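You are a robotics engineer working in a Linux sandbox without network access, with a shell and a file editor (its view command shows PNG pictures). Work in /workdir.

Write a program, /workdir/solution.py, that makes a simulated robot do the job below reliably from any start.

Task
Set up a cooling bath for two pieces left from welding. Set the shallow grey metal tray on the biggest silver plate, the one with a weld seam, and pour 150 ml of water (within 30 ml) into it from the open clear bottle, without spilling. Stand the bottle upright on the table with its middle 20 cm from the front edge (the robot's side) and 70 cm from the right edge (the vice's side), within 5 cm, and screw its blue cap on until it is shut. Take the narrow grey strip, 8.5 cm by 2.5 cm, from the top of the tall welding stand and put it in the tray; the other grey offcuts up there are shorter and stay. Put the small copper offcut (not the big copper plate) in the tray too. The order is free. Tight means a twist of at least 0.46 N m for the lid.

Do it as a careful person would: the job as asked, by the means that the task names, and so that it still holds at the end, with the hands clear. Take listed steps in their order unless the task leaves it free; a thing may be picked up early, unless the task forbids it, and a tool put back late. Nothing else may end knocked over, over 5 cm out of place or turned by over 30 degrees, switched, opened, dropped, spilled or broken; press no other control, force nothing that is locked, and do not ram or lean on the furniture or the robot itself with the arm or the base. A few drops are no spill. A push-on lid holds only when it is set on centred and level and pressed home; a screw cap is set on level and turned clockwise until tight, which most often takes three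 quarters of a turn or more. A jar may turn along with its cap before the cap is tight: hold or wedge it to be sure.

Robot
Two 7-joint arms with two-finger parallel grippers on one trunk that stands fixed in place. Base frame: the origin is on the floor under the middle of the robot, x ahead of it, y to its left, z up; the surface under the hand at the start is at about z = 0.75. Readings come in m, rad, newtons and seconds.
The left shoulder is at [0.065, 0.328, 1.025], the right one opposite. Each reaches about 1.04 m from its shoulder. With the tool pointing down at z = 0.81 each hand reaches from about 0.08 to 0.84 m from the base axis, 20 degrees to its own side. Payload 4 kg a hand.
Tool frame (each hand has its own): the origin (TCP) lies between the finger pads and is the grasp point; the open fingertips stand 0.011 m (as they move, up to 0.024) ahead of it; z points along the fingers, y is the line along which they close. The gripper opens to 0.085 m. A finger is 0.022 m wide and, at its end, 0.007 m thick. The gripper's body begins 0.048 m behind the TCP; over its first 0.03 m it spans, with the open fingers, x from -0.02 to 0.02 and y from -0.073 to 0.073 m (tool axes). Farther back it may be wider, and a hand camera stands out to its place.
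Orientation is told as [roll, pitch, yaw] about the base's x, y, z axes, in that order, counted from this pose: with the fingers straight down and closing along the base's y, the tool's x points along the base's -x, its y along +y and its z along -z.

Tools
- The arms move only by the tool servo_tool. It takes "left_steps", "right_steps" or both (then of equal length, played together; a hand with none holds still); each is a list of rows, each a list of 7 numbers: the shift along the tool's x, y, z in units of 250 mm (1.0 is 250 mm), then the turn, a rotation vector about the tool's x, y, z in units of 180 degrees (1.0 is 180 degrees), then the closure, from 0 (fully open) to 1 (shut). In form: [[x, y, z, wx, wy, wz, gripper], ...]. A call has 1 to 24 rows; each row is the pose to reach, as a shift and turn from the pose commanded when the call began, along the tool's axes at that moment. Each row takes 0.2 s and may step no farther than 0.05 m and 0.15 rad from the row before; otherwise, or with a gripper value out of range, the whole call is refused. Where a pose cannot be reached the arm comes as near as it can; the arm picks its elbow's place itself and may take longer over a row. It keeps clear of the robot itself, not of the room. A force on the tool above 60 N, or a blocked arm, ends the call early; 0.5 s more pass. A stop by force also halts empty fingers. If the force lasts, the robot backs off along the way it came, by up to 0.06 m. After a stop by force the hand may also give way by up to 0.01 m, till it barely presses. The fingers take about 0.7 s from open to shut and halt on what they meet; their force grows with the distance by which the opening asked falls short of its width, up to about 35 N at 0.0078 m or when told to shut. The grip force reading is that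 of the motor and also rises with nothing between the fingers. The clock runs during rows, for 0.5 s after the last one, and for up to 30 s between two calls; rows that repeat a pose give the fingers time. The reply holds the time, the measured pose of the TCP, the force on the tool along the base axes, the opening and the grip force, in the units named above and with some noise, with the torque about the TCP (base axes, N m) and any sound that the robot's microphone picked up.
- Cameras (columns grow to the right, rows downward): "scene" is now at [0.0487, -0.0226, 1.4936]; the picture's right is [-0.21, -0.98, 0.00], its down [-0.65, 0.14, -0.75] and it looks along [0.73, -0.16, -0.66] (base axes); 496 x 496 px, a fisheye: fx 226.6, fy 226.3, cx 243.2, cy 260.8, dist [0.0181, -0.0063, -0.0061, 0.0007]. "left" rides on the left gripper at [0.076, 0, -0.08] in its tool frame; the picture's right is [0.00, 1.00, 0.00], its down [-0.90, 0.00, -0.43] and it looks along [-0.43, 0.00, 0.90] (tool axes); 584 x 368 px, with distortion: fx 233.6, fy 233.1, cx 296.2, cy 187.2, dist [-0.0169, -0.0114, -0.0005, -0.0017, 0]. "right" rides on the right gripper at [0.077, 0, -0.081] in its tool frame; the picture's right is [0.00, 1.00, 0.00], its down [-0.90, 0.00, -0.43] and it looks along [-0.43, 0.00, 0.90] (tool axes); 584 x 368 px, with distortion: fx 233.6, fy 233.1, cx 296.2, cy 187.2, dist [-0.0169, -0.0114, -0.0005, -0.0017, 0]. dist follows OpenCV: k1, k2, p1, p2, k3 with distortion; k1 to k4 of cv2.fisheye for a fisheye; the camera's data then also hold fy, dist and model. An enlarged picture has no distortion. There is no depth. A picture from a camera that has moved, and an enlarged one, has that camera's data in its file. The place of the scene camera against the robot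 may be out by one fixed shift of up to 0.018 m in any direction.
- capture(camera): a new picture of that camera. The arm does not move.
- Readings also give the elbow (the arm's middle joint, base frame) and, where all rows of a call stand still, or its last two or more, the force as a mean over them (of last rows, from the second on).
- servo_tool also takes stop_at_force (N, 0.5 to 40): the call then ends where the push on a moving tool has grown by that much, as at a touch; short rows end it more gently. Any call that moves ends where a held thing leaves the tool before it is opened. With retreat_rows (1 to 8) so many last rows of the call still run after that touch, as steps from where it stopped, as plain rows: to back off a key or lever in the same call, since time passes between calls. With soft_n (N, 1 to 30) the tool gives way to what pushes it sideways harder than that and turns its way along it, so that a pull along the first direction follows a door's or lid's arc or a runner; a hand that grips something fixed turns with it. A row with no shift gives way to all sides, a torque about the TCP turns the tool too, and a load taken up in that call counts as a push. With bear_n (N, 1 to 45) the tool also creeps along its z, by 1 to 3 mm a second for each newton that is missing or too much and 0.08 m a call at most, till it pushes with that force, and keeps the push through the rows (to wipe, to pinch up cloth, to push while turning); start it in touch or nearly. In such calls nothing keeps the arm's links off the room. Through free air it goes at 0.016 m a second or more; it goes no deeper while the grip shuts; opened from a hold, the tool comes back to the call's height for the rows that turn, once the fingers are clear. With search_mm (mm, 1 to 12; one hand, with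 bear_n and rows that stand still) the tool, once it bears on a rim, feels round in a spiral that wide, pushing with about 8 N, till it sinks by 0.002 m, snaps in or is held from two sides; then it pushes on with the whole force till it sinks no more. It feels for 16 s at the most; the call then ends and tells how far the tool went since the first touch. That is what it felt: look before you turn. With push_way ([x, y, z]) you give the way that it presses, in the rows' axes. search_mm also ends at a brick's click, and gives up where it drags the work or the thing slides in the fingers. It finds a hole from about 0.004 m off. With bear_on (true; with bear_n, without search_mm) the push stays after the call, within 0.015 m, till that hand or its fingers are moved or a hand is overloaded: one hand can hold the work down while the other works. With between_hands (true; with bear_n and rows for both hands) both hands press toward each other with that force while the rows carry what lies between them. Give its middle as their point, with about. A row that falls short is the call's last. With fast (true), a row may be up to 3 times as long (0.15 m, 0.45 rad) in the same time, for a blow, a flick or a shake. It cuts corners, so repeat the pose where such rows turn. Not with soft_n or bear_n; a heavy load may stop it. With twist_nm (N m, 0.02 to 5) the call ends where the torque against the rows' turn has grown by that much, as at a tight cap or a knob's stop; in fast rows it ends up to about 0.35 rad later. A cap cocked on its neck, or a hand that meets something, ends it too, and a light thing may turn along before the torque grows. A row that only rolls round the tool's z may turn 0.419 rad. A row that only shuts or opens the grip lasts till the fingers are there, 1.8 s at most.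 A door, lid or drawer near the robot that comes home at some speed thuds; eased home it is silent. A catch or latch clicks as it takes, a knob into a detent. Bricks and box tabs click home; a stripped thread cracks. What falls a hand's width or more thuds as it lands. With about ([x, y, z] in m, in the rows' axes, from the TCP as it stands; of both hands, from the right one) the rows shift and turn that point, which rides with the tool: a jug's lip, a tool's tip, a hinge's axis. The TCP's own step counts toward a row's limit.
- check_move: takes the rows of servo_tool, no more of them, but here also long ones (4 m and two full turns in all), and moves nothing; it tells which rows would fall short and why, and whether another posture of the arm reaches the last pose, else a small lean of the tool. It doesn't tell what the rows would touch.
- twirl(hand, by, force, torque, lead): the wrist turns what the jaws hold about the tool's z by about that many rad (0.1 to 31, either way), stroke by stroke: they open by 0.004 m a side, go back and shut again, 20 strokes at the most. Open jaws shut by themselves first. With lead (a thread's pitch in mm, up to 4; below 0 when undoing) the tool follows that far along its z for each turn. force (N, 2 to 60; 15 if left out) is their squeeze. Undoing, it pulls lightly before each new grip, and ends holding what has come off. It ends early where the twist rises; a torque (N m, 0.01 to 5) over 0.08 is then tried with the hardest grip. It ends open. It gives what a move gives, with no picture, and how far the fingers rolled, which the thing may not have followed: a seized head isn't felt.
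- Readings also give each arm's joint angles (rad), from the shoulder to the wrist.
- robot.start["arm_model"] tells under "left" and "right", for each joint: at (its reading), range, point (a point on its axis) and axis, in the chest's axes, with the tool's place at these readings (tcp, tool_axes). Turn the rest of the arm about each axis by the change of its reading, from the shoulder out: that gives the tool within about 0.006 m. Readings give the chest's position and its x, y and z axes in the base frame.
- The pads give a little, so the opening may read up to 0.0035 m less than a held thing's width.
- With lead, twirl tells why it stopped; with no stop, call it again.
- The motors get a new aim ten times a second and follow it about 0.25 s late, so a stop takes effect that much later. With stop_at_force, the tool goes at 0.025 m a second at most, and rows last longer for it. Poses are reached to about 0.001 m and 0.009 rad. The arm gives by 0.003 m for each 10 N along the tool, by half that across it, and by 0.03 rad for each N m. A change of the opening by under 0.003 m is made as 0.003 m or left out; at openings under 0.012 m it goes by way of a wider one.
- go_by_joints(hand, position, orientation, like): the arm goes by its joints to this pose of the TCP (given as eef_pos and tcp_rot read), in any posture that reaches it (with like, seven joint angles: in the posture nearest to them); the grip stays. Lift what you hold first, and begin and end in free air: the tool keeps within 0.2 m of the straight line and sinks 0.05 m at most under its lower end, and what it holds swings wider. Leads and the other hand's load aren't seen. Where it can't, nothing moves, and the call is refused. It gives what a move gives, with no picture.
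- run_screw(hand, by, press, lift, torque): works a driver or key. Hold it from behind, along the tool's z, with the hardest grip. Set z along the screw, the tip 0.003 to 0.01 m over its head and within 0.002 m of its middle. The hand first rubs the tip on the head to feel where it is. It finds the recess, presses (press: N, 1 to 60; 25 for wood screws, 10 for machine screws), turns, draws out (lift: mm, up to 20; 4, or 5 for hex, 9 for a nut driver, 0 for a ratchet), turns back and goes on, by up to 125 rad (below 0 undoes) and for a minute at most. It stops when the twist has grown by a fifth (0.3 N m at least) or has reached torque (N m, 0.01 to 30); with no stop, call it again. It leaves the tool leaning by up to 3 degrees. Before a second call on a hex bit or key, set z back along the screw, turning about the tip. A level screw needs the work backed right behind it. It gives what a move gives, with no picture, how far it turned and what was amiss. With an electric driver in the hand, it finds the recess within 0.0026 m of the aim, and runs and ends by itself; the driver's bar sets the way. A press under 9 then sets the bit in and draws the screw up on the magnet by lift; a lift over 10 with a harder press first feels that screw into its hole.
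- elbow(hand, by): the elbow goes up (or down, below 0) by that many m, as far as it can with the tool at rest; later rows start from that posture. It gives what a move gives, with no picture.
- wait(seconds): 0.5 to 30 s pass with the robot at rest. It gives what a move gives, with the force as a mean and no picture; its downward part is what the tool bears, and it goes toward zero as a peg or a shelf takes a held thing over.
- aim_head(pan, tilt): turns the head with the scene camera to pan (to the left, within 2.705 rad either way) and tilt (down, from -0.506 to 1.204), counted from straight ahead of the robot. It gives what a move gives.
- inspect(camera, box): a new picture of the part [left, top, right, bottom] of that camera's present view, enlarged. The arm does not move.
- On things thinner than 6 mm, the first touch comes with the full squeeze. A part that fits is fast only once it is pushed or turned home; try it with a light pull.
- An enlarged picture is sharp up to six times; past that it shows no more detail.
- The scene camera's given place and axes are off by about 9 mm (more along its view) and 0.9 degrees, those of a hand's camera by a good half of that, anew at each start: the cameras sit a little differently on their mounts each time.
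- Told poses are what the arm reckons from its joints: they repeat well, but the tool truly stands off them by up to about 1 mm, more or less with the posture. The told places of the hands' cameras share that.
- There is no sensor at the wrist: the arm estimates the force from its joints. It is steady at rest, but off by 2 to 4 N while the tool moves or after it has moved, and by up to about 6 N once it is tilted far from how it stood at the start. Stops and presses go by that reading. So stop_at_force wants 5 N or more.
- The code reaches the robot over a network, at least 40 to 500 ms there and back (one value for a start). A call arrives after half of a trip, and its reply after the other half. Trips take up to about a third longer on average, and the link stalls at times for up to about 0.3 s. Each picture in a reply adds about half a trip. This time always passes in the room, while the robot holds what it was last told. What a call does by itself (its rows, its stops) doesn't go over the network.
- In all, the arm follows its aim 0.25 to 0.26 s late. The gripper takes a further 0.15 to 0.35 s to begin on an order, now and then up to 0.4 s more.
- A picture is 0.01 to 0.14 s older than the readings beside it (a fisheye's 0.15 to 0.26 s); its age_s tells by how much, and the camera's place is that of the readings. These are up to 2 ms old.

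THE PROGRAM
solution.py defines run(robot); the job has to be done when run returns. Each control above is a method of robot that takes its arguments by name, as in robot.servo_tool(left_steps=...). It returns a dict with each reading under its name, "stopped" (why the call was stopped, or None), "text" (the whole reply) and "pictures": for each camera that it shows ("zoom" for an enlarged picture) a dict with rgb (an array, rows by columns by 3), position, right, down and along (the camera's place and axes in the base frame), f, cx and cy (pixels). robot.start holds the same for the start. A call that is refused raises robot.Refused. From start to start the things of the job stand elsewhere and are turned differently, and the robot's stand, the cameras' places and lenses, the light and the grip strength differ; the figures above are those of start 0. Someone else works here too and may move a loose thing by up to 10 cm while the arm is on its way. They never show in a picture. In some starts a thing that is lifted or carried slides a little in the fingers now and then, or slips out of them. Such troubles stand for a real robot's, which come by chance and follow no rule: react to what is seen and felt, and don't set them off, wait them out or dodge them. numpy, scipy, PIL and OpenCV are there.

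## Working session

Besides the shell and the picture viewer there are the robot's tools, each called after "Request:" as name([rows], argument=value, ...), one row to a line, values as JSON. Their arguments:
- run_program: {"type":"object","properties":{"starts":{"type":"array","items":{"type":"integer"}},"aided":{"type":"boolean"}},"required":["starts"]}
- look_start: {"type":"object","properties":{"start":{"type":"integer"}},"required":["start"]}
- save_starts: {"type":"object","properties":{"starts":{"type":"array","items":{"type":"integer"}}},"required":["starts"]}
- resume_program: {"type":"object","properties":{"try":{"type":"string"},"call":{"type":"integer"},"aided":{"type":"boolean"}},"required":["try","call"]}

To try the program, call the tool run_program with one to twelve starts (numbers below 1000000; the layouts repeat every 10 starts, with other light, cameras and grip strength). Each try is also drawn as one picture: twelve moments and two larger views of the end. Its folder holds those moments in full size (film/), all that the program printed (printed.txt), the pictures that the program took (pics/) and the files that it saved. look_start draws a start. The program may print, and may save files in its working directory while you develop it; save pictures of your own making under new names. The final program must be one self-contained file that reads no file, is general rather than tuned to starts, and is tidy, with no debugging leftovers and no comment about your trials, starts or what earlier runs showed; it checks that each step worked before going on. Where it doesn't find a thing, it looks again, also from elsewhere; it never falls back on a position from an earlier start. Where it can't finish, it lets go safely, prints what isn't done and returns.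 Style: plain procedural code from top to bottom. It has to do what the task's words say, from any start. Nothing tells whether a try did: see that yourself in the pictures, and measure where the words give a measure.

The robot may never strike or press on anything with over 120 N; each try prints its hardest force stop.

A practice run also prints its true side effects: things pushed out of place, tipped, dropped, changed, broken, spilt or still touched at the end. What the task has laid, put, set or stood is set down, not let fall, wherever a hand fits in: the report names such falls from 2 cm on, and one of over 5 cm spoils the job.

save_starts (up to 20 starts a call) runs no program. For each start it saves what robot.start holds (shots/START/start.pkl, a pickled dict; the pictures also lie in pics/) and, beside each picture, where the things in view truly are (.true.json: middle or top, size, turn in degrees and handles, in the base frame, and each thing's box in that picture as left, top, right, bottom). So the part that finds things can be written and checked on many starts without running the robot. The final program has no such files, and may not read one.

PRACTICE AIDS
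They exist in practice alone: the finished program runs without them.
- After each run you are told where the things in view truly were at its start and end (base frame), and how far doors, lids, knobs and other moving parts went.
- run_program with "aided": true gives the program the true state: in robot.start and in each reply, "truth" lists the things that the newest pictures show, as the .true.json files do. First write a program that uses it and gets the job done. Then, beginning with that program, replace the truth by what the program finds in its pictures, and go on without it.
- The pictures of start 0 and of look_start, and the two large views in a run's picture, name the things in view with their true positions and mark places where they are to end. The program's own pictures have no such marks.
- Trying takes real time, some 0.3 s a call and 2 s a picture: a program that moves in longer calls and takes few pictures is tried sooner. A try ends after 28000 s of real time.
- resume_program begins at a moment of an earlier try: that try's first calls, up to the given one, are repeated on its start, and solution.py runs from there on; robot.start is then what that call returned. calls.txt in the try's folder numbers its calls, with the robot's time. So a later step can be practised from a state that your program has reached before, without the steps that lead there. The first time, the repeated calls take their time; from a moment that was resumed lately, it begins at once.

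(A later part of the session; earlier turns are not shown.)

Request:
run_program(starts=[5100,5211,5322,5433,5544,5655,5766,5877,5988,6099,6209,6317])

```text
start 5100: the program ran to its end; ended at 554 s after 257 calls; force stops 0; side effects: none; picture: runs/033_start5100/film.png
truly, at the start (base frame, m): sample tray middle [0.374, 0.015, 0.765], turned -153.0 degrees; welded sample plate middle [0.542, -0.24, 0.753], turned -111.0 degrees; water bottle middle [0.356, -0.188, 0.859], turned 102.0 degrees; welding table middle [0.947, -0.126, 0.375], turned -90.0 degrees; run-off strip middle [0.622, 0.297, 1.161], turned -90.0 degrees; copper offcut middle [0.233, -0.048, 0.752], turned -21.0 degrees; stainless shim middle [0.617, 0.375, 1.161], turned -76.0 degrees; air valve middle [0.44, 0.441, 0.814], turned to 0.0 degrees (shut 0.0, open 90.0); steel offcut middle [0.715, 0.307, 1.162], turned -86.0 degrees; lid middle [0.42, -0.32, 0.758], turned -90.0 degrees; jig lever middle [0.33, 0.551, 0.819], turned to 0.0 degrees (shut 0.0, open 90.0); steel offcut middle [0.775, 0.314, 1.161], turned -88.0 degrees; scouring pad middle [0.56, -0.39, 0.761]
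truly, at the end (base frame, m): sample tray middle [0.543, -0.24, 0.771], turned -111.0 degrees; welded sample plate middle [0.542, -0.24, 0.753], turned -111.0 degrees; water bottle middle [0.402, -0.199, 0.859], turned 100.0 degrees; welding table middle [0.947, -0.126, 0.375], turned -90.0 degrees; stainless shim middle [0.617, 0.375, 1.161], turned -76.0 degrees; lid middle [0.402, -0.199, 0.964], turned -54.0 degrees; air valve middle [0.44, 0.441, 0.814], turned to 0.0 degrees (shut 0.0, open 90.0); jig lever middle [0.33, 0.551, 0.819], turned to 0.0 degrees (shut 0.0, open 90.0); steel offcut middle [0.715, 0.307, 1.162], turned -86.0 degrees; marker pen middle [0.54, -0.57, 0.759], turned -75.0 degrees; scouring pad middle [0.56, -0.39, 0.761]; steel offcut middle [0.775, 0.314, 1.161], turned -88.0 degrees; steel block middle [0.66, -0.39, 0.775], turned -85.0 degrees
truly, parts that move: air valve turns from 0 (shut) to 90 (open) degrees: 0 at the start, 0 to 0 on the way, 0 at the end; jig lever turns from 0 (shut) to 90 (open) degrees: 0 at the start, 0 to 0 on the way, 0 at the end; vice screw handle turns from 0 (shut) to 2448 (open) degrees: 0 at the start, 0 to 0 on the way, 0 at the end; vice jaw slides from 0 (shut) to 34 (open) mm: 0 at the start, 0 to 0 on the way, 0 at the end

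start 5211: the program ran to its end; ended at 476 s after 218 calls; force stops 0; side effects: none; picture: runs/033_start5211/film.png
truly, at the start (base frame, m): sample tray middle [0.331, 0.083, 0.765], turned 64.0 degrees; welded sample plate middle [0.695, -0.24, 0.753], turned 89.0 degrees; water bottle middle [0.39, -0.207, 0.859], turned -127.0 degrees; welding table middle [0.997, -0.126, 0.375], turned -90.0 degrees; run-off strip middle [0.672, 0.297, 1.161], turned -90.0 degrees; copper offcut middle [0.282, -0.067, 0.752], turned -12.0 degrees; stainless shim middle [0.667, 0.375, 1.161], turned -76.0 degrees; air valve middle [0.49, 0.441, 0.814], turned to 0.0 degrees (shut 0.0, open 90.0); jig lever middle [0.38, 0.551, 0.819], turned to 0.0 degrees (shut 0.0, open 90.0); lid middle [0.47, -0.32, 0.758], turned -90.0 degrees; steel offcut middle [0.765, 0.307, 1.162], turned -86.0 degrees; scouring pad middle [0.61, -0.39, 0.761]
truly, at the end (base frame, m): sample tray middle [0.695, -0.237, 0.771], turned 89.0 degrees; welded sample plate middle [0.695, -0.24, 0.753], turned 89.0 degrees; water bottle middle [0.451, -0.196, 0.859], turned -127.0 degrees; welding table middle [0.997, -0.126, 0.375], turned -90.0 degrees; stainless shim middle [0.667, 0.375, 1.161], turned -76.0 degrees; lid middle [0.451, -0.196, 0.963], turned 51.0 degrees; air valve middle [0.49, 0.441, 0.814], turned to 0.0 degrees (shut 0.0, open 90.0); jig lever middle [0.38, 0.551, 0.819], turned to 0.0 degrees (shut 0.0, open 90.0); marker pen middle [0.59, -0.57, 0.759], turned -75.0 degrees; steel offcut middle [0.765, 0.307, 1.162], turned -86.0 degrees; scouring pad middle [0.61, -0.39, 0.761]
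truly, parts that move: air valve turns from 0 (shut) to 90 (open) degrees: 0 at the start, 0 to 0 on the way, 0 at the end; jig lever turns from 0 (shut) to 90 (open) degrees: 0 at the start, 0 to 0 on the way, 0 at the end; vice screw handle turns from 0 (shut) to 2448 (open) degrees: 0 at the start, 0 to 0 on the way, 0 at the end; vice jaw slides from 0 (shut) to 34 (open) mm: 0 at the start, 0 to 0 on the way, 0 at the end

start 5322: the program ran to its end; ended at 520 s after 222 calls; force stops 0; side effects: none; picture: runs/033_start5322/film.png
truly, at the start (base frame, m): sample tray middle [0.373, 0.271, 0.765], turned 2.0 degrees; welded sample plate middle [0.564, -0.179, 0.753], turned -3.0 degrees; water bottle middle [0.344, 0.033, 0.859], turned 4.0 degrees; welding table middle [0.947, -0.076, 0.375], turned -90.0 degrees; run-off strip middle [0.622, 0.347, 1.161], turned -90.0 degrees; copper offcut middle [0.319, -0.071, 0.752], turned -34.0 degrees; stainless shim middle [0.617, 0.425, 1.161], turned -76.0 degrees; steel offcut middle [0.715, 0.357, 1.162], turned -86.0 degrees; air valve middle [0.44, 0.491, 0.814], turned to 0.0 degrees (shut 0.0, open 90.0); lid middle [0.42, -0.27, 0.758], turned -90.0 degrees; steel offcut middle [0.775, 0.364, 1.161], turned -88.0 degrees; jig lever middle [0.33, 0.601, 0.819], turned to 0.0 degrees (shut 0.0, open 90.0); scouring pad middle [0.56, -0.34, 0.761]; marker pen middle [0.54, -0.52, 0.759], turned -75.0 degrees
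truly, at the end (base frame, m): sample tray middle [0.565, -0.177, 0.771], turned -2.0 degrees; welded sample plate middle [0.564, -0.179, 0.753], turned -3.0 degrees; water bottle middle [0.402, -0.146, 0.859], turned 14.0 degrees; welding table middle [0.947, -0.076, 0.375], turned -90.0 degrees; stainless shim middle [0.617, 0.425, 1.161], turned -76.0 degrees; air valve middle [0.44, 0.491, 0.814], turned to 0.0 degrees (shut 0.0, open 90.0); steel offcut middle [0.715, 0.357, 1.162], turned -86.0 degrees; marker pen middle [0.54, -0.52, 0.759], turned -75.0 degrees; lid middle [0.402, -0.146, 0.963], turned 51.0 degrees; jig lever middle [0.33, 0.601, 0.819], turned to 0.0 degrees (shut 0.0, open 90.0); scouring pad middle [0.56, -0.34, 0.761]; steel offcut middle [0.775, 0.364, 1.161], turned -88.0 degrees; vice screw handle middle [0.534, -0.779, 0.816], turned to 0.0 degrees (shut 0.0, open 2448.0); vice jaw middle [0.603, -0.76, 0.822], slid to 0.0 (shut 0.0, open 0.034)
truly, parts that move: air valve turns from 0 (shut) to 90 (open) degrees: 0 at the start, 0 to 0 on the way, 0 at the end; jig lever turns from 0 (shut) to 90 (open) degrees: 0 at the start, 0 to 0 on the way, 0 at the end; vice screw handle turns from 0 (shut) to 2448 (open) degrees: 0 at the start, 0 to 0 on the way, 0 at the end; vice jaw slides from 0 (shut) to 34 (open) mm: 0 at the start, 0 to 0 on the way, 0 at the end

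start 5433: the program ran to its end; ended at 1156 s after 630 calls; force stops 0; side effects: none; picture: runs/033_start5433/film.png
truly, at the start (base frame, m): sample tray middle [0.284, 0.214, 0.765], turned -165.0 degrees; welded sample plate middle [0.649, -0.229, 0.753], turned 155.0 degrees; water bottle middle [0.408, -0.153, 0.859], turned 16.0 degrees; welding table middle [0.947, -0.176, 0.375], turned -90.0 degrees; run-off strip middle [0.622, 0.247, 1.161], turned -90.0 degrees; copper offcut middle [0.428, 0.072, 0.752], turned 59.0 degrees; stainless shim middle [0.617, 0.325, 1.161], turned -76.0 degrees; air valve middle [0.44, 0.391, 0.814], turned to 0.0 degrees (shut 0.0, open 90.0); steel offcut middle [0.715, 0.257, 1.162], turned -86.0 degrees; jig lever middle [0.33, 0.501, 0.819], turned to 0.0 degrees (shut 0.0, open 90.0); lid middle [0.42, -0.37, 0.758], turned -90.0 degrees; steel offcut middle [0.775, 0.264, 1.161], turned -88.0 degrees; scouring pad middle [0.56, -0.44, 0.761]
truly, at the end (base frame, m): sample tray middle [0.65, -0.23, 0.771], turned 155.0 degrees; welded sample plate middle [0.649, -0.229, 0.753], turned 155.0 degrees; water bottle middle [0.396, -0.247, 0.859], turned 9.0 degrees; welding table middle [0.947, -0.176, 0.375], turned -90.0 degrees; stainless shim middle [0.617, 0.325, 1.161], turned -76.0 degrees; lid middle [0.396, -0.247, 0.963], turned 52.0 degrees; air valve middle [0.44, 0.391, 0.814], turned to 0.0 degrees (shut 0.0, open 90.0); jig lever middle [0.33, 0.501, 0.819], turned to 0.0 degrees (shut 0.0, open 90.0); steel offcut middle [0.715, 0.257, 1.162], turned -86.0 degrees; scouring pad middle [0.56, -0.44, 0.761]; marker pen middle [0.54, -0.62, 0.759], turned -75.0 degrees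; steel block middle [0.66, -0.44, 0.775], turned -85.0 degrees; steel offcut middle [0.775, 0.264, 1.161], turned -88.0 degrees
truly, parts that move: air valve turns from 0 (shut) to 90 (open) degrees: 0 at the start, 0 to 0 on the way, 0 at the end; jig lever turns from 0 (shut) to 90 (open) degrees: 0 at the start, 0 to 0 on the way, 0 at the end; vice screw handle turns from 0 (shut) to 2448 (open) degrees: 0 at the start, 0 to 0 on the way, 0 at the end; vice jaw slides from 0 (shut) to 34 (open) mm: 0 at the start, 0 to 0 on the way, 0 at the end

start 5544: the program ran to its end; ended at 510 s after 221 calls; force stops 0; side effects: none; picture: runs/033_start5544/film.png
truly, at the start (base frame, m): sample tray middle [0.271, 0.131, 0.765], turned 52.0 degrees; welded sample plate middle [0.673, -0.181, 0.753], turned 100.0 degrees; water bottle middle [0.243, -0.073, 0.859], turned 21.0 degrees; welding table middle [0.947, -0.126, 0.375], turned -90.0 degrees; run-off strip middle [0.622, 0.297, 1.161], turned -90.0 degrees; copper offcut middle [0.357, -0.322, 0.752], turned 9.0 degrees; stainless shim middle [0.617, 0.375, 1.161], turned -76.0 degrees; air valve middle [0.44, 0.441, 0.814], turned to 0.0 degrees (shut 0.0, open 90.0); steel offcut middle [0.715, 0.307, 1.162], turned -86.0 degrees; lid middle [0.42, -0.32, 0.758], turned -90.0 degrees; jig lever middle [0.33, 0.551, 0.819], turned to 0.0 degrees (shut 0.0, open 90.0); steel offcut middle [0.775, 0.314, 1.161], turned -88.0 degrees; scouring pad middle [0.56, -0.39, 0.761]
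truly, at the end (base frame, m): sample tray middle [0.673, -0.18, 0.771], turned 100.0 degrees; welded sample plate middle [0.673, -0.181, 0.753], turned 100.0 degrees; water bottle middle [0.4, -0.198, 0.859], turned 32.0 degrees; welding table middle [0.947, -0.126, 0.375], turned -90.0 degrees; stainless shim middle [0.617, 0.375, 1.161], turned -76.0 degrees; lid middle [0.4, -0.198, 0.963], turned 51.0 degrees; air valve middle [0.44, 0.441, 0.814], turned to 0.0 degrees (shut 0.0, open 90.0); jig lever middle [0.33, 0.551, 0.819], turned to 0.0 degrees (shut 0.0, open 90.0); steel offcut middle [0.715, 0.307, 1.162], turned -86.0 degrees; marker pen middle [0.54, -0.57, 0.759], turned -75.0 degrees; scouring pad middle [0.56, -0.39, 0.761]; steel offcut middle [0.775, 0.314, 1.161], turned -88.0 degrees; steel block middle [0.66, -0.39, 0.775], turned -85.0 degrees
truly, parts that move: air valve turns from 0 (shut) to 90 (open) degrees: 0 at the start, 0 to 0 on the way, 0 at the end; jig lever turns from 0 (shut) to 90 (open) degrees: 0 at the start, 0 to 0 on the way, 0 at the end; vice screw handle turns from 0 (shut) to 2448 (open) degrees: 0 at the start, 0 to 0 on the way, 0 at the end; vice jaw slides from 0 (shut) to 34 (open) mm: 0 at the start, 0 to 0 on the way, 0 at the end; locating dowel slides from 0 (shut) to 12 (open) mm: 0 at the start, 0 to 0 on the way, 0 at the end

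start 5655: the program ran to its end; ended at 505 s after 217 calls; force stops 0; side effects: none; picture: runs/033_start5655/film.png
truly, at the start (base frame, m): sample tray middle [0.287, 0.083, 0.765], turned 152.0 degrees; welded sample plate middle [0.652, -0.192, 0.753], turned 84.0 degrees; water bottle middle [0.459, -0.098, 0.859], turned -99.0 degrees; welding table middle [0.947, -0.176, 0.375], turned -90.0 degrees; run-off strip middle [0.622, 0.247, 1.161], turned -90.0 degrees; copper offcut middle [0.231, -0.152, 0.752], turned 24.0 degrees; stainless shim middle [0.617, 0.325, 1.161], turned -76.0 degrees; air valve middle [0.44, 0.391, 0.814], turned to 0.0 degrees (shut 0.0, open 90.0); steel offcut middle [0.715, 0.257, 1.162], turned -86.0 degrees; jig lever middle [0.33, 0.501, 0.819], turned to 0.0 degrees (shut 0.0, open 90.0); lid middle [0.42, -0.37, 0.758], turned -90.0 degrees; steel offcut middle [0.775, 0.264, 1.161], turned -88.0 degrees; scouring pad middle [0.56, -0.44, 0.761]
truly, at the end (base frame, m): sample tray middle [0.652, -0.191, 0.771], turned 84.0 degrees; welded sample plate middle [0.652, -0.192, 0.753], turned 84.0 degrees; water bottle middle [0.401, -0.249, 0.859], turned -118.0 degrees; welding table middle [0.947, -0.176, 0.375], turned -90.0 degrees; stainless shim middle [0.617, 0.325, 1.161], turned -76.0 degrees; lid middle [0.401, -0.249, 0.964], turned 54.0 degrees; air valve middle [0.44, 0.391, 0.814], turned to 0.0 degrees (shut 0.0, open 90.0); jig lever middle [0.33, 0.501, 0.819], turned to 0.0 degrees (shut 0.0, open 90.0); steel offcut middle [0.715, 0.257, 1.162], turned -86.0 degrees; scouring pad middle [0.56, -0.44, 0.761]; marker pen middle [0.54, -0.62, 0.759], turned -75.0 degrees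; steel block middle [0.66, -0.44, 0.775], turned -85.0 degrees; steel offcut middle [0.775, 0.264, 1.161], turned -88.0 degrees
truly, parts that move: air valve turns from 0 (shut) to 90 (open) degrees: 0 at the start, 0 to 0 on the way, 0 at the end; jig lever turns from 0 (shut) to 90 (open) degrees: 0 at the start, 0 to 0 on the way, 0 at the end; vice screw handle turns from 0 (shut) to 2448 (open) degrees: 0 at the start, 0 to 0 on the way, 0 at the end; vice jaw slides from 0 (shut) to 34 (open) mm: 0 at the start, 0 to 0 on the way, 0 at the end

start 5766: the program ran to its end; ended at 534 s after 275 calls; force stops 0; side effects: run-off strip was let fall 4 cm into its place; picture: runs/033_start5766/film.png
truly, at the start (base frame, m): sample tray middle [0.425, 0.283, 0.765], turned 17.0 degrees; welded sample plate middle [0.651, -0.136, 0.753], turned 83.0 degrees; water bottle middle [0.452, -0.023, 0.859], turned 168.0 degrees; welding table middle [0.947, -0.076, 0.375], turned -90.0 degrees; run-off strip middle [0.622, 0.347, 1.161], turned -90.0 degrees; copper offcut middle [0.263, -0.108, 0.752], turned -178.0 degrees; stainless shim middle [0.617, 0.425, 1.161], turned -76.0 degrees; steel offcut middle [0.715, 0.357, 1.162], turned -86.0 degrees; air valve middle [0.44, 0.491, 0.814], turned to 0.0 degrees (shut 0.0, open 90.0); lid middle [0.42, -0.27, 0.758], turned -90.0 degrees; steel offcut middle [0.775, 0.364, 1.161], turned -88.0 degrees; jig lever middle [0.33, 0.601, 0.819], turned to 0.0 degrees (shut 0.0, open 90.0); scouring pad middle [0.56, -0.34, 0.761]; marker pen middle [0.54, -0.52, 0.759], turned -75.0 degrees
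truly, at the end (base frame, m): sample tray middle [0.649, -0.136, 0.771], turned -98.0 degrees; welded sample plate middle [0.651, -0.136, 0.753], turned 82.0 degrees; water bottle middle [0.398, -0.15, 0.859], turned 159.0 degrees; welding table middle [0.947, -0.076, 0.375], turned -90.0 degrees; stainless shim middle [0.617, 0.425, 1.161], turned -76.0 degrees; air valve middle [0.44, 0.491, 0.814], turned to 0.0 degrees (shut 0.0, open 90.0); steel offcut middle [0.715, 0.357, 1.162], turned -86.0 degrees; lid middle [0.398, -0.15, 0.964], turned -49.0 degrees; marker pen middle [0.54, -0.52, 0.759], turned -75.0 degrees; jig lever middle [0.33, 0.601, 0.819], turned to 0.0 degrees (shut 0.0, open 90.0); scouring pad middle [0.56, -0.34, 0.761]; steel offcut middle [0.775, 0.364, 1.161], turned -88.0 degrees; vice screw handle middle [0.534, -0.779, 0.816], turned to 0.0 degrees (shut 0.0, open 2448.0); vice jaw middle [0.603, -0.76, 0.822], slid to 0.0 (shut 0.0, open 0.034)
truly, parts that move: air valve turns from 0 (shut) to 90 (open) degrees: 0 at the start, 0 to 0 on the way, 0 at the end; jig lever turns from 0 (shut) to 90 (open) degrees: 0 at the start, 0 to 0 on the way, 0 at the end; vice screw handle turns from 0 (shut) to 2448 (open) degrees: 0 at the start, 0 to 0 on the way, 0 at the end; vice jaw slides from 0 (shut) to 34 (open) mm: 0 at the start, 0 to 0 on the way, 0 at the end

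start 5877: the program ran to its end; ended at 450 s after 220 calls; force stops 0; side effects: none; picture: runs/033_start5877/film.png
truly, at the start (base frame, m): sample tray middle [0.39, 0.253, 0.765], turned -31.0 degrees; welded sample plate middle [0.609, -0.144, 0.753], turned 29.0 degrees; water bottle middle [0.442, -0.023, 0.859], turned -8.0 degrees; welding table middle [0.997, -0.126, 0.375], turned -90.0 degrees; run-off strip middle [0.672, 0.297, 1.161], turned -90.0 degrees; copper offcut middle [0.276, -0.237, 0.752], turned -54.0 degrees; stainless shim middle [0.667, 0.375, 1.161], turned -76.0 degrees; air valve middle [0.49, 0.441, 0.814], turned to 0.0 degrees (shut 0.0, open 90.0); jig lever middle [0.38, 0.551, 0.819], turned to 0.0 degrees (shut 0.0, open 90.0); lid middle [0.47, -0.32, 0.758], turned -90.0 degrees; steel offcut middle [0.765, 0.307, 1.162], turned -86.0 degrees; scouring pad middle [0.61, -0.39, 0.761]
truly, at the end (base frame, m): sample tray middle [0.612, -0.141, 0.771], turned 30.0 degrees; welded sample plate middle [0.609, -0.144, 0.753], turned 29.0 degrees; water bottle middle [0.455, -0.197, 0.859], turned -24.0 degrees; welding table middle [0.997, -0.126, 0.375], turned -90.0 degrees; stainless shim middle [0.667, 0.375, 1.161], turned -76.0 degrees; lid middle [0.455, -0.197, 0.963], turned 51.0 degrees; air valve middle [0.49, 0.441, 0.814], turned to 0.0 degrees (shut 0.0, open 90.0); jig lever middle [0.38, 0.551, 0.819], turned to 0.0 degrees (shut 0.0, open 90.0); marker pen middle [0.59, -0.57, 0.759], turned -75.0 degrees; steel offcut middle [0.765, 0.307, 1.162], turned -86.0 degrees; scouring pad middle [0.61, -0.39, 0.761]
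truly, parts that move: air valve turns from 0 (shut) to 90 (open) degrees: 0 at the start, 0 to 0 on the way, 0 at the end; jig lever turns from 0 (shut) to 90 (open) degrees: 0 at the start, 0 to 0 on the way, 0 at the end; vice screw handle turns from 0 (shut) to 2448 (open) degrees: 0 at the start, 0 to 0 on the way, 0 at the end; vice jaw slides from 0 (shut) to 34 (open) mm: 0 at the start, 0 to 0 on the way, 0 at the end

start 5988: the program ran to its end; ended at 595 s after 254 calls; force stops 0; side effects: none; picture: runs/033_start5988/film.png
truly, at the start (base frame, m): sample tray middle [0.316, 0.179, 0.765], turned 126.0 degrees; welded sample plate middle [0.529, -0.193, 0.753], turned -89.0 degrees; water bottle middle [0.265, -0.069, 0.859], turned -24.0 degrees; welding table middle [0.947, -0.076, 0.375], turned -90.0 degrees; run-off strip middle [0.622, 0.347, 1.161], turned -90.0 degrees; copper offcut middle [0.227, -0.166, 0.752], turned -142.0 degrees; stainless shim middle [0.617, 0.425, 1.161], turned -76.0 degrees; steel offcut middle [0.715, 0.357, 1.162], turned -86.0 degrees; air valve middle [0.44, 0.491, 0.814], turned to 0.0 degrees (shut 0.0, open 90.0); lid middle [0.42, -0.27, 0.758], turned -90.0 degrees; steel offcut middle [0.775, 0.364, 1.161], turned -88.0 degrees; jig lever middle [0.33, 0.601, 0.819], turned to 0.0 degrees (shut 0.0, open 90.0); scouring pad middle [0.56, -0.34, 0.761]; marker pen middle [0.54, -0.52, 0.759], turned -75.0 degrees
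truly, at the end (base frame, m): sample tray middle [0.528, -0.193, 0.771], turned 90.0 degrees; welded sample plate middle [0.529, -0.193, 0.753], turned -89.0 degrees; water bottle middle [0.399, -0.151, 0.859], turned -20.0 degrees; welding table middle [0.947, -0.076, 0.375], turned -90.0 degrees; stainless shim middle [0.617, 0.425, 1.161], turned -76.0 degrees; air valve middle [0.44, 0.491, 0.814], turned to 0.0 degrees (shut 0.0, open 90.0); steel offcut middle [0.715, 0.357, 1.162], turned -86.0 degrees; lid middle [0.399, -0.151, 0.963], turned -55.0 degrees; marker pen middle [0.54, -0.52, 0.759], turned -75.0 degrees; jig lever middle [0.33, 0.601, 0.819], turned to 0.0 degrees (shut 0.0, open 90.0); steel offcut middle [0.775, 0.364, 1.161], turned -88.0 degrees; scouring pad middle [0.56, -0.34, 0.761]; vice screw handle middle [0.534, -0.779, 0.816], turned to 0.0 degrees (shut 0.0, open 2448.0); vice jaw middle [0.603, -0.76, 0.822], slid to 0.0 (shut 0.0, open 0.034)
truly, parts that move: air valve turns from 0 (shut) to 90 (open) degrees: 0 at the start, 0 to 0 on the way, 0 at the end; jig lever turns from 0 (shut) to 90 (open) degrees: 0 at the start, 0 to 0 on the way, 0 at the end; vice screw handle turns from 0 (shut) to 2448 (open) degrees: 0 at the start, 0 to 0 on the way, 0 at the end; vice jaw slides from 0 (shut) to 34 (open) mm: 0 at the start, 0 to 0 on the way, 0 at the end

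start 6099: the program ran to its end; ended at 505 s after 242 calls; force stops 0; side effects: run-off strip was let fall 4 cm into its place; picture: runs/033_start6099/film.png
truly, at the start (base frame, m): sample tray middle [0.34, 0.175, 0.765], turned 133.0 degrees; welded sample plate middle [0.663, -0.213, 0.753], turned -173.0 degrees; water bottle middle [0.452, -0.018, 0.859], turned -56.0 degrees; welding table middle [0.997, -0.126, 0.375], turned -90.0 degrees; run-off strip middle [0.672, 0.297, 1.161], turned -90.0 degrees; copper offcut middle [0.308, -0.143, 0.752], turned -90.0 degrees; stainless shim middle [0.667, 0.375, 1.161], turned -76.0 degrees; air valve middle [0.49, 0.441, 0.814], turned to 0.0 degrees (shut 0.0, open 90.0); jig lever middle [0.38, 0.551, 0.819], turned to 0.0 degrees (shut 0.0, open 90.0); lid middle [0.47, -0.32, 0.758], turned -90.0 degrees; steel offcut middle [0.765, 0.307, 1.162], turned -86.0 degrees; scouring pad middle [0.61, -0.39, 0.761]
truly, at the end (base frame, m): sample tray middle [0.664, -0.21, 0.771], turned 7.0 degrees; welded sample plate middle [0.663, -0.213, 0.753], turned -173.0 degrees; water bottle middle [0.454, -0.199, 0.859], turned -50.0 degrees; welding table middle [0.997, -0.126, 0.375], turned -90.0 degrees; stainless shim middle [0.667, 0.375, 1.161], turned -76.0 degrees; lid middle [0.454, -0.199, 0.963], turned 50.0 degrees; air valve middle [0.49, 0.441, 0.814], turned to 0.0 degrees (shut 0.0, open 90.0); jig lever middle [0.38, 0.551, 0.819], turned to 0.0 degrees (shut 0.0, open 90.0); marker pen middle [0.59, -0.57, 0.759], turned -75.0 degrees; steel offcut middle [0.765, 0.307, 1.162], turned -86.0 degrees; scouring pad middle [0.61, -0.39, 0.761]
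truly, parts that move: air valve turns from 0 (shut) to 90 (open) degrees: 0 at the start, 0 to 0 on the way, 0 at the end; jig lever turns from 0 (shut) to 90 (open) degrees: 0 at the start, 0 to 0 on the way, 0 at the end; vice screw handle turns from 0 (shut) to 2448 (open) degrees: 0 at the start, 0 to 0 on the way, 0 at the end; vice jaw slides from 0 (shut) to 34 (open) mm: 0 at the start, 0 to 0 on the way, 0 at the end

start 6209: the program ran to its end; ended at 548 s after 219 calls; force stops 0; side effects: none; picture: runs/033_start6209/film.png
truly, at the start (base frame, m): sample tray middle [0.34, 0.175, 0.765], turned 133.0 degrees; welded sample plate middle [0.663, -0.213, 0.753], turned -173.0 degrees; water bottle middle [0.452, -0.018, 0.859], turned -56.0 degrees; welding table middle [0.997, -0.126, 0.375], turned -90.0 degrees; run-off strip middle [0.672, 0.297, 1.161], turned -90.0 degrees; copper offcut middle [0.308, -0.143, 0.752], turned -90.0 degrees; stainless shim middle [0.667, 0.375, 1.161], turned -76.0 degrees; air valve middle [0.49, 0.441, 0.814], turned to 0.0 degrees (shut 0.0, open 90.0); jig lever middle [0.38, 0.551, 0.819], turned to 0.0 degrees (shut 0.0, open 90.0); lid middle [0.47, -0.32, 0.758], turned -90.0 degrees; steel offcut middle [0.765, 0.307, 1.162], turned -86.0 degrees; scouring pad middle [0.61, -0.39, 0.761]
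truly, at the end (base frame, m): sample tray middle [0.663, -0.211, 0.771], turned 8.0 degrees; welded sample plate middle [0.663, -0.213, 0.753], turned -173.0 degrees; water bottle middle [0.45, -0.196, 0.859], turned -51.0 degrees; welding table middle [0.997, -0.126, 0.375], turned -90.0 degrees; stainless shim middle [0.667, 0.375, 1.161], turned -76.0 degrees; lid middle [0.45, -0.196, 0.963], turned 53.0 degrees; air valve middle [0.49, 0.441, 0.814], turned to 0.0 degrees (shut 0.0, open 90.0); jig lever middle [0.38, 0.551, 0.819], turned to 0.0 degrees (shut 0.0, open 90.0); marker pen middle [0.59, -0.57, 0.759], turned -75.0 degrees; steel offcut middle [0.765, 0.307, 1.162], turned -86.0 degrees; scouring pad middle [0.61, -0.39, 0.761]
truly, parts that move: air valve turns from 0 (shut) to 90 (open) degrees: 0 at the start, 0 to 0 on the way, 0 at the end; jig lever turns from 0 (shut) to 90 (open) degrees: 0 at the start, 0 to 0 on the way, 0 at the end; vice screw handle turns from 0 (shut) to 2448 (open) degrees: 0 at the start, 0 to 0 on the way, 0 at the end; vice jaw slides from 0 (shut) to 34 (open) mm: 0 at the start, 0 to 0 on the way, 0 at the end

start 6317: the program ran to its end; ended at 502 s after 218 calls; force stops 0; side effects: none; picture: runs/033_start6317/film.png
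truly, at the start (base frame, m): sample tray middle [0.39, 0.253, 0.765], turned -31.0 degrees; welded sample plate middle [0.609, -0.144, 0.753], turned 29.0 degrees; water bottle middle [0.442, -0.023, 0.859], turned -8.0 degrees; welding table middle [0.997, -0.126, 0.375], turned -90.0 degrees; run-off strip middle [0.672, 0.297, 1.161], turned -90.0 degrees; copper offcut middle [0.276, -0.237, 0.752], turned -54.0 degrees; stainless shim middle [0.667, 0.375, 1.161], turned -76.0 degrees; air valve middle [0.49, 0.441, 0.814], turned to 0.0 degrees (shut 0.0, open 90.0); jig lever middle [0.38, 0.551, 0.819], turned to 0.0 degrees (shut 0.0, open 90.0); lid middle [0.47, -0.32, 0.758], turned -90.0 degrees; steel offcut middle [0.765, 0.307, 1.162], turned -86.0 degrees; scouring pad middle [0.61, -0.39, 0.761]
truly, at the end (base frame, m): sample tray middle [0.611, -0.144, 0.771], turned 29.0 degrees; welded sample plate middle [0.609, -0.144, 0.753], turned 29.0 degrees; water bottle middle [0.453, -0.199, 0.859], turned -25.0 degrees; welding table middle [0.997, -0.126, 0.375], turned -90.0 degrees; stainless shim middle [0.667, 0.375, 1.161], turned -76.0 degrees; lid middle [0.453, -0.199, 0.963], turned 52.0 degrees; air valve middle [0.49, 0.441, 0.814], turned to 0.0 degrees (shut 0.0, open 90.0); jig lever middle [0.38, 0.551, 0.819], turned to 0.0 degrees (shut 0.0, open 90.0); marker pen middle [0.59, -0.57, 0.759], turned -75.0 degrees; steel offcut middle [0.765, 0.307, 1.162], turned -86.0 degrees; scouring pad middle [0.61, -0.39, 0.761]
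truly, parts that move: air valve turns from 0 (shut) to 90 (open) degrees: 0 at the start, 0 to 0 on the way, 0 at the end; jig lever turns from 0 (shut) to 90 (open) degrees: 0 at the start, 0 to 0 on the way, 0 at the end; vice screw handle turns from 0 (shut) to 2448 (open) degrees: 0 at the start, 0 to 0 on the way, 0 at the end; vice jaw slides from 0 (shut) to 34 (open) mm: 0 at the start, 0 to 0 on the way, 0 at the end
```

```bash
cd /workdir; cat runs/033_*/printed.txt | head; cat dev/vend.py; echo ------; cat dev/vrun.py; echo -----; cat dev/vml2.py; ls runs/033_start5766; sed -n 1,140p runs/033_start5766/calls.txt | cut -c1-170
```

```text
"""Montage of the end state of unaided runs: python dev/vend.py 'pattern'"""
import sys, json, glob, re; sys.path.insert(0,'/workdir/dev')
from vt import *
ims=[]; labs=[]
for d in sorted(glob.glob('/workdir/runs/'+sys.argv[1])):
    p=sorted(glob.glob(d+'/pics/*_zoom.png'))[-1]
    ims.append(np.array(Image.open(p).convert('RGB'))); labs.append(d.split('/')[-1]+' '+p.split('/')[-1])
show(ims,4,0.8,labs)
------
"""All the hand pictures of an unaided run: python dev/vrun.py folder first last"""
import sys, json, glob; sys.path.insert(0,'/workdir/dev')
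from vt import *
d='/workdir/runs/'+sys.argv[1]; lo,hi=int(sys.argv[2]),int(sys.argv[3])
ps=[p for p in sorted(glob.glob(d+'/pics/*.png')) if lo<=int(p.split('/')[-1][:3])<=hi and p.endswith(('left.png','right.png'))]
ims=[np.array(Image.open(p).convert('RGB')) for p in ps]
labs=[p.split('/')[-1][:5]+' '+str(np.round(json.load(open(p[:-3]+'json'))['position'],2)) for p in ps]
show(ims,5,0.52,labs)
-----
"""Water levels in unaided runs from the left camera's close-ups: python dev/vml2.py 'pattern'"""
import sys; sys.path.insert(0,'/workdir/dev')
from vml import *
ims=[]; labs=[]
for d in sorted(glob.glob('/workdir/runs/'+sys.argv[1])):
    ps=sorted(glob.glob(d+'/pics/*.png')); v0=pic(d+'/pics/000_left.png')
    out=[]
    for a,p in zip(ps,ps[1:]):
        if not (a.endswith('left.png') and p.endswith('zoom.png')): continue
        c,v=pic(a),pic(p)
        if np.linalg.norm(c['position']-v['position'])>.002 or c['position'][2]>1.05: continue
        R=c['axes']@np.array([[0,1,0],[-.9026,0,-.4305],[-.4305,0,.9026]]); P=c['position']-R@[.076,0,-.08]
        axes=R@tool_axes(np.array([0,0,0,0,GRIP_LEAN])).T
        if axes[2,2]<.998 or not .88<P[2]<.93 or v['axes'][2,2]>-.45: continue
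        pivot=P+.002*axes[:,0]; c['camera']='left'
        ring,fit=fit_round('ring',[c],pivot+axes[:,2]*(RING_HEIGHT-.123),axes,(0.012,0.004,0.028))
        foot=pivot+axes[:,2]*((ring-pivot)@axes[:,2]-RING_HEIGHT)
        r=water_line(v,foot,axes[:,2],levels)
        bearing=np.degrees(np.arctan2(*(foot-v['position'])[1::-1]))
        im,_=sample(v,foot+levels[:,None,None]*axes[:,2]+np.array([heading(bearing+x) for x in np.arange(-40,41)])*BOTTLE_BORE)
        out.append((v['name'],round(levels[r.argmax()]*1000,1),round(r.max(),2),im))
    print(d.split('/')[-1],[(n,float(l),float(s)) for n,l,s,_ in out],'ml %.0f'%((out[0][1]-out[-1][1])*ML_PER_METRE/1000),flush=True)
    for n,l,s,im in (out[0],out[-1]):
        im=np.clip((im-np.median(im))*4+128,0,255); im[np.abs(levels*1000-l)<.21,:10]=(255,0,0)
        ims.append(im[::-1]); labs.append(d.split('start')[-1]+' '+n)
show(ims,12,1.4,labs)
calls.txt
film
film.png
pics
printed.txt
solution.py
1 2.2 s servo_tool
2 11.6 s go_by_joints
3 12.9 s servo_tool
4 14.7 s servo_tool
5 23.4 s go_by_joints
6 25.1 s servo_tool
7 26.3 s aim_head
8 26.4 s capture
9 26.5 s capture
10 26.6 s capture
11 26.7 s inspect
12 26.8 s inspect
13 28.6 s servo_tool
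14 28.8 s capture
15 32.0 s servo_tool
16 32.1 s capture
17 37.4 s servo_tool
18 37.4 s capture
19 40.0 s servo_tool
20 42.2 s servo_tool
21 42.3 s capture
22 44.9 s servo_tool
23 44.9 s capture
24 48.5 s servo_tool
25 48.6 s capture
26 52.4 s servo_tool
27 84.3 s servo_tool
28 84.4 s inspect
29 86.1 s servo_tool
30 86.2 s inspect
31 87.0 s inspect
32 87.1 s inspect
33 88.8 s servo_tool
34 90.2 s servo_tool
35 90.2 s capture
36 90.4 s inspect
37 92.0 s servo_tool
38 93.8 s servo_tool
39 95.9 s servo_tool
40 96.7 s servo_tool
41 97.9 s servo_tool
42 100.0 s servo_tool
43 100.1 s inspect
44 105.1 s servo_tool
45 109.6 s servo_tool
46 111.0 s servo_tool
47 116.0 s servo_tool
48 118.1 s servo_tool
49 119.2 s wait
50 120.1 s elbow
51 121.2 s wait
52 122.1 s elbow
53 123.2 s wait
54 124.1 s elbow
55 125.5 s servo_tool
56 125.5 s inspect
57 125.6 s inspect
58 127.2 s servo_tool
59 127.3 s capture
60 127.4 s inspect
61 130.0 s servo_tool
62 132.1 s servo_tool
63 152.6 s go_by_joints
64 154.0 s servo_tool
65 154.1 s inspect
66 154.2 s inspect
67 155.4 s servo_tool
68 159.7 s servo_tool
69 159.8 s capture
70 159.9 s inspect
71 161.9 s servo_tool
72 163.7 s servo_tool
73 165.5 s servo_tool
74 166.3 s servo_tool
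75 167.4 s servo_tool
76 169.1 s servo_tool
77 170.5 s servo_tool
78 175.0 s servo_tool
79 175.1 s inspect
80 175.2 s inspect
81 178.2 s servo_tool
82 178.2 s capture
83 178.3 s inspect
84 182.7 s servo_tool
85 182.8 s inspect
86 182.9 s inspect
87 184.1 s servo_tool
88 188.5 s servo_tool
89 188.5 s capture
90 188.6 s inspect
91 190.6 s servo_tool
92 192.3 s servo_tool
93 194.0 s servo_tool
94 194.8 s servo_tool
95 196.0 s servo_tool
96 197.7 s servo_tool
97 197.8 s inspect
98 203.2 s servo_tool
99 203.3 s capture
100 203.4 s inspect
101 205.0 s servo_tool
102 207.6 s servo_tool
103 208.7 s servo_tool
104 210.3 s servo_tool
105 210.3 s capture
106 210.4 s inspect
107 215.0 s servo_tool
108 215.1 s inspect
109 215.2 s inspect
110 218.0 s servo_tool
111 224.3 s servo_tool
112 224.4 s capture
113 224.5 s inspect
114 225.9 s servo_tool
115 228.1 s servo_tool
116 229.4 s servo_tool
117 231.2 s servo_tool
118 231.3 s inspect
119 237.3 s servo_tool
120 241.3 s servo_tool
121 242.2 s servo_tool
122 245.1 s servo_tool
123 246.2 s servo_tool
124 247.8 s servo_tool
125 247.9 s capture
126 248.0 s inspect
127 253.8 s servo_tool
128 253.9 s inspect
129 255.7 s servo_tool
130 258.5 s servo_tool
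131 263.5 s servo_tool
132 265.5 s servo_tool
133 265.6 s inspect
134 267.9 s servo_tool
135 267.9 s inspect
136 269.3 s servo_tool
137 269.4 s inspect
138 270.6 s servo_tool
139 270.7 s inspect
140 272.5 s servo_tool
```

```bash
cd /workdir; export OMP_NUM_THREADS=1; python dev/vrun.py 033_start5766 28 108; cp /tmp/m.png /tmp/m1.png; python dev/vrun.py 033_start6099 28 90; cp /tmp/m.png /tmp/m2.png; sed -n 27,90p runs/033_start6099/calls.txt | tr '\n' ';'; ls runs/033_start5766/pics | head -150 | tr '\n' ' '
```

```text
27 90.5 s servo_tool;28 90.7 s inspect;29 92.5 s servo_tool;30 92.6 s inspect;31 93.6 s inspect;32 93.8 s inspect;33 95.9 s servo_tool;34 97.4 s servo_tool;35 97.5 s capture;36 97.8 s inspect;37 99.7 s servo_tool;38 101.5 s servo_tool;39 103.8 s servo_tool;40 104.7 s servo_tool;41 105.9 s servo_tool;42 108.2 s servo_tool;43 108.4 s inspect;44 114.1 s servo_tool;45 117.6 s servo_tool;46 117.8 s capture;47 118.0 s inspect;48 119.6 s servo_tool;49 122.9 s servo_tool;50 124.3 s servo_tool;51 125.8 s servo_tool;52 127.2 s servo_tool;53 130.8 s servo_tool;54 133.3 s servo_tool;55 137.3 s go_by_joints;56 138.8 s servo_tool;57 138.9 s inspect;58 139.2 s inspect;59 141.3 s servo_tool;60 141.5 s capture;61 141.7 s inspect;62 145.1 s servo_tool;63 145.2 s inspect;64 145.5 s inspect;65 147.0 s servo_tool;66 152.4 s servo_tool;67 154.5 s servo_tool;68 154.7 s capture;69 154.9 s inspect;70 157.1 s servo_tool;71 159.2 s servo_tool;72 161.1 s servo_tool;73 162.2 s servo_tool;74 163.6 s servo_tool;75 165.5 s servo_tool;76 165.6 s inspect;77 170.6 s servo_tool;78 170.8 s capture;79 171.0 s inspect;80 171.8 s inspect;81 173.4 s servo_tool;82 173.5 s capture;83 173.8 s inspect;84 175.6 s servo_tool;85 177.9 s servo_tool;86 179.3 s servo_tool;87 180.6 s servo_tool;88 182.2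 s servo_tool;89 182.4 s capture;90 182.7 s inspect;000_left.json 000_left.png 000_right.json 000_right.png 000_scene.json 000_scene.png 010_scene.json 010_scene.png 011_left.json 011_left.png 012_right.json 012_right.png 013_zoom.json 013_zoom.png 014_zoom.json 014_zoom.png 016_left.json 016_left.png 019_left.json 019_left.png 022_left.json 022_left.png 025_right.json 025_right.png 028_right.json 028_right.png 030_right.json 030_right.png 035_zoom.json 035_zoom.png 037_zoom.json 037_zoom.png 038_zoom.json 038_zoom.png 039_zoom.json 039_zoom.png 043_left.json 043_left.png 044_zoom.json 044_zoom.png 052_zoom.json 052_zoom.png 072_zoom.json 072_zoom.png 073_zoom.json 073_zoom.png 075_left.json 075_left.png 076_zoom.json 076_zoom.png 083_zoom.json 083_zoom.png 084_zoom.json 084_zoom.png 087_left.json 087_left.png 088_zoom.json 088_zoom.png 099_zoom.json 099_zoom.png 100_zoom.json 100_zoom.png 102_right.json 102_right.png 103_zoom.json 103_zoom.png 106_zoom.json 106_zoom.png 107_zoom.json 107_zoom.png 110_left.json 110_left.png 111_zoom.json 111_zoom.png 119_zoom.json 119_zoom.png 122_left.json 122_left.png 123_zoom.json 123_zoom.png 128_left.json 128_left.png 129_zoom.json 129_zoom.png 132_zoom.json 132_zoom.png 133_zoom.json 133_zoom.png 136_right.json 136_right.png 137_zoom.json 137_zoom.png 143_zoom.json 143_zoom.png 151_right.json 151_right.png 152_zoom.json 152_zoom.png 154_zoom.json 154_zoom.png 160_zoom.json 160_zoom.png 162_zoom.json 162_zoom.png 165_zoom.json 165_zoom.png 167_zoom.json 167_zoom.png 169_zoom.json 169_zoom.png 172_left.json 172_left.png 174_left.json 174_left.png 176_left.json 176_left.png 179_left.json 179_left.png 180_zoom.json 180_zoom.png 183_left.json 183_left.png 184_zoom.json 184_zoom.png 187_left.json 187_left.png 188_zoom.json 188_zoom.png 191_left.json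 191_left.png 192_zoom.json 192_zoom.png 195_left.json 195_left.png 202_zoom.json 202_zoom.png 205_left.json 205_left.png 206_zoom.json 206_zoom.png 209_left.json 209_left.png 210_zoom.json 210_zoom.png 214_left.json 214_left.png 215_zoom.json 215_zoom.png 217_left.json 217_left.png 
```

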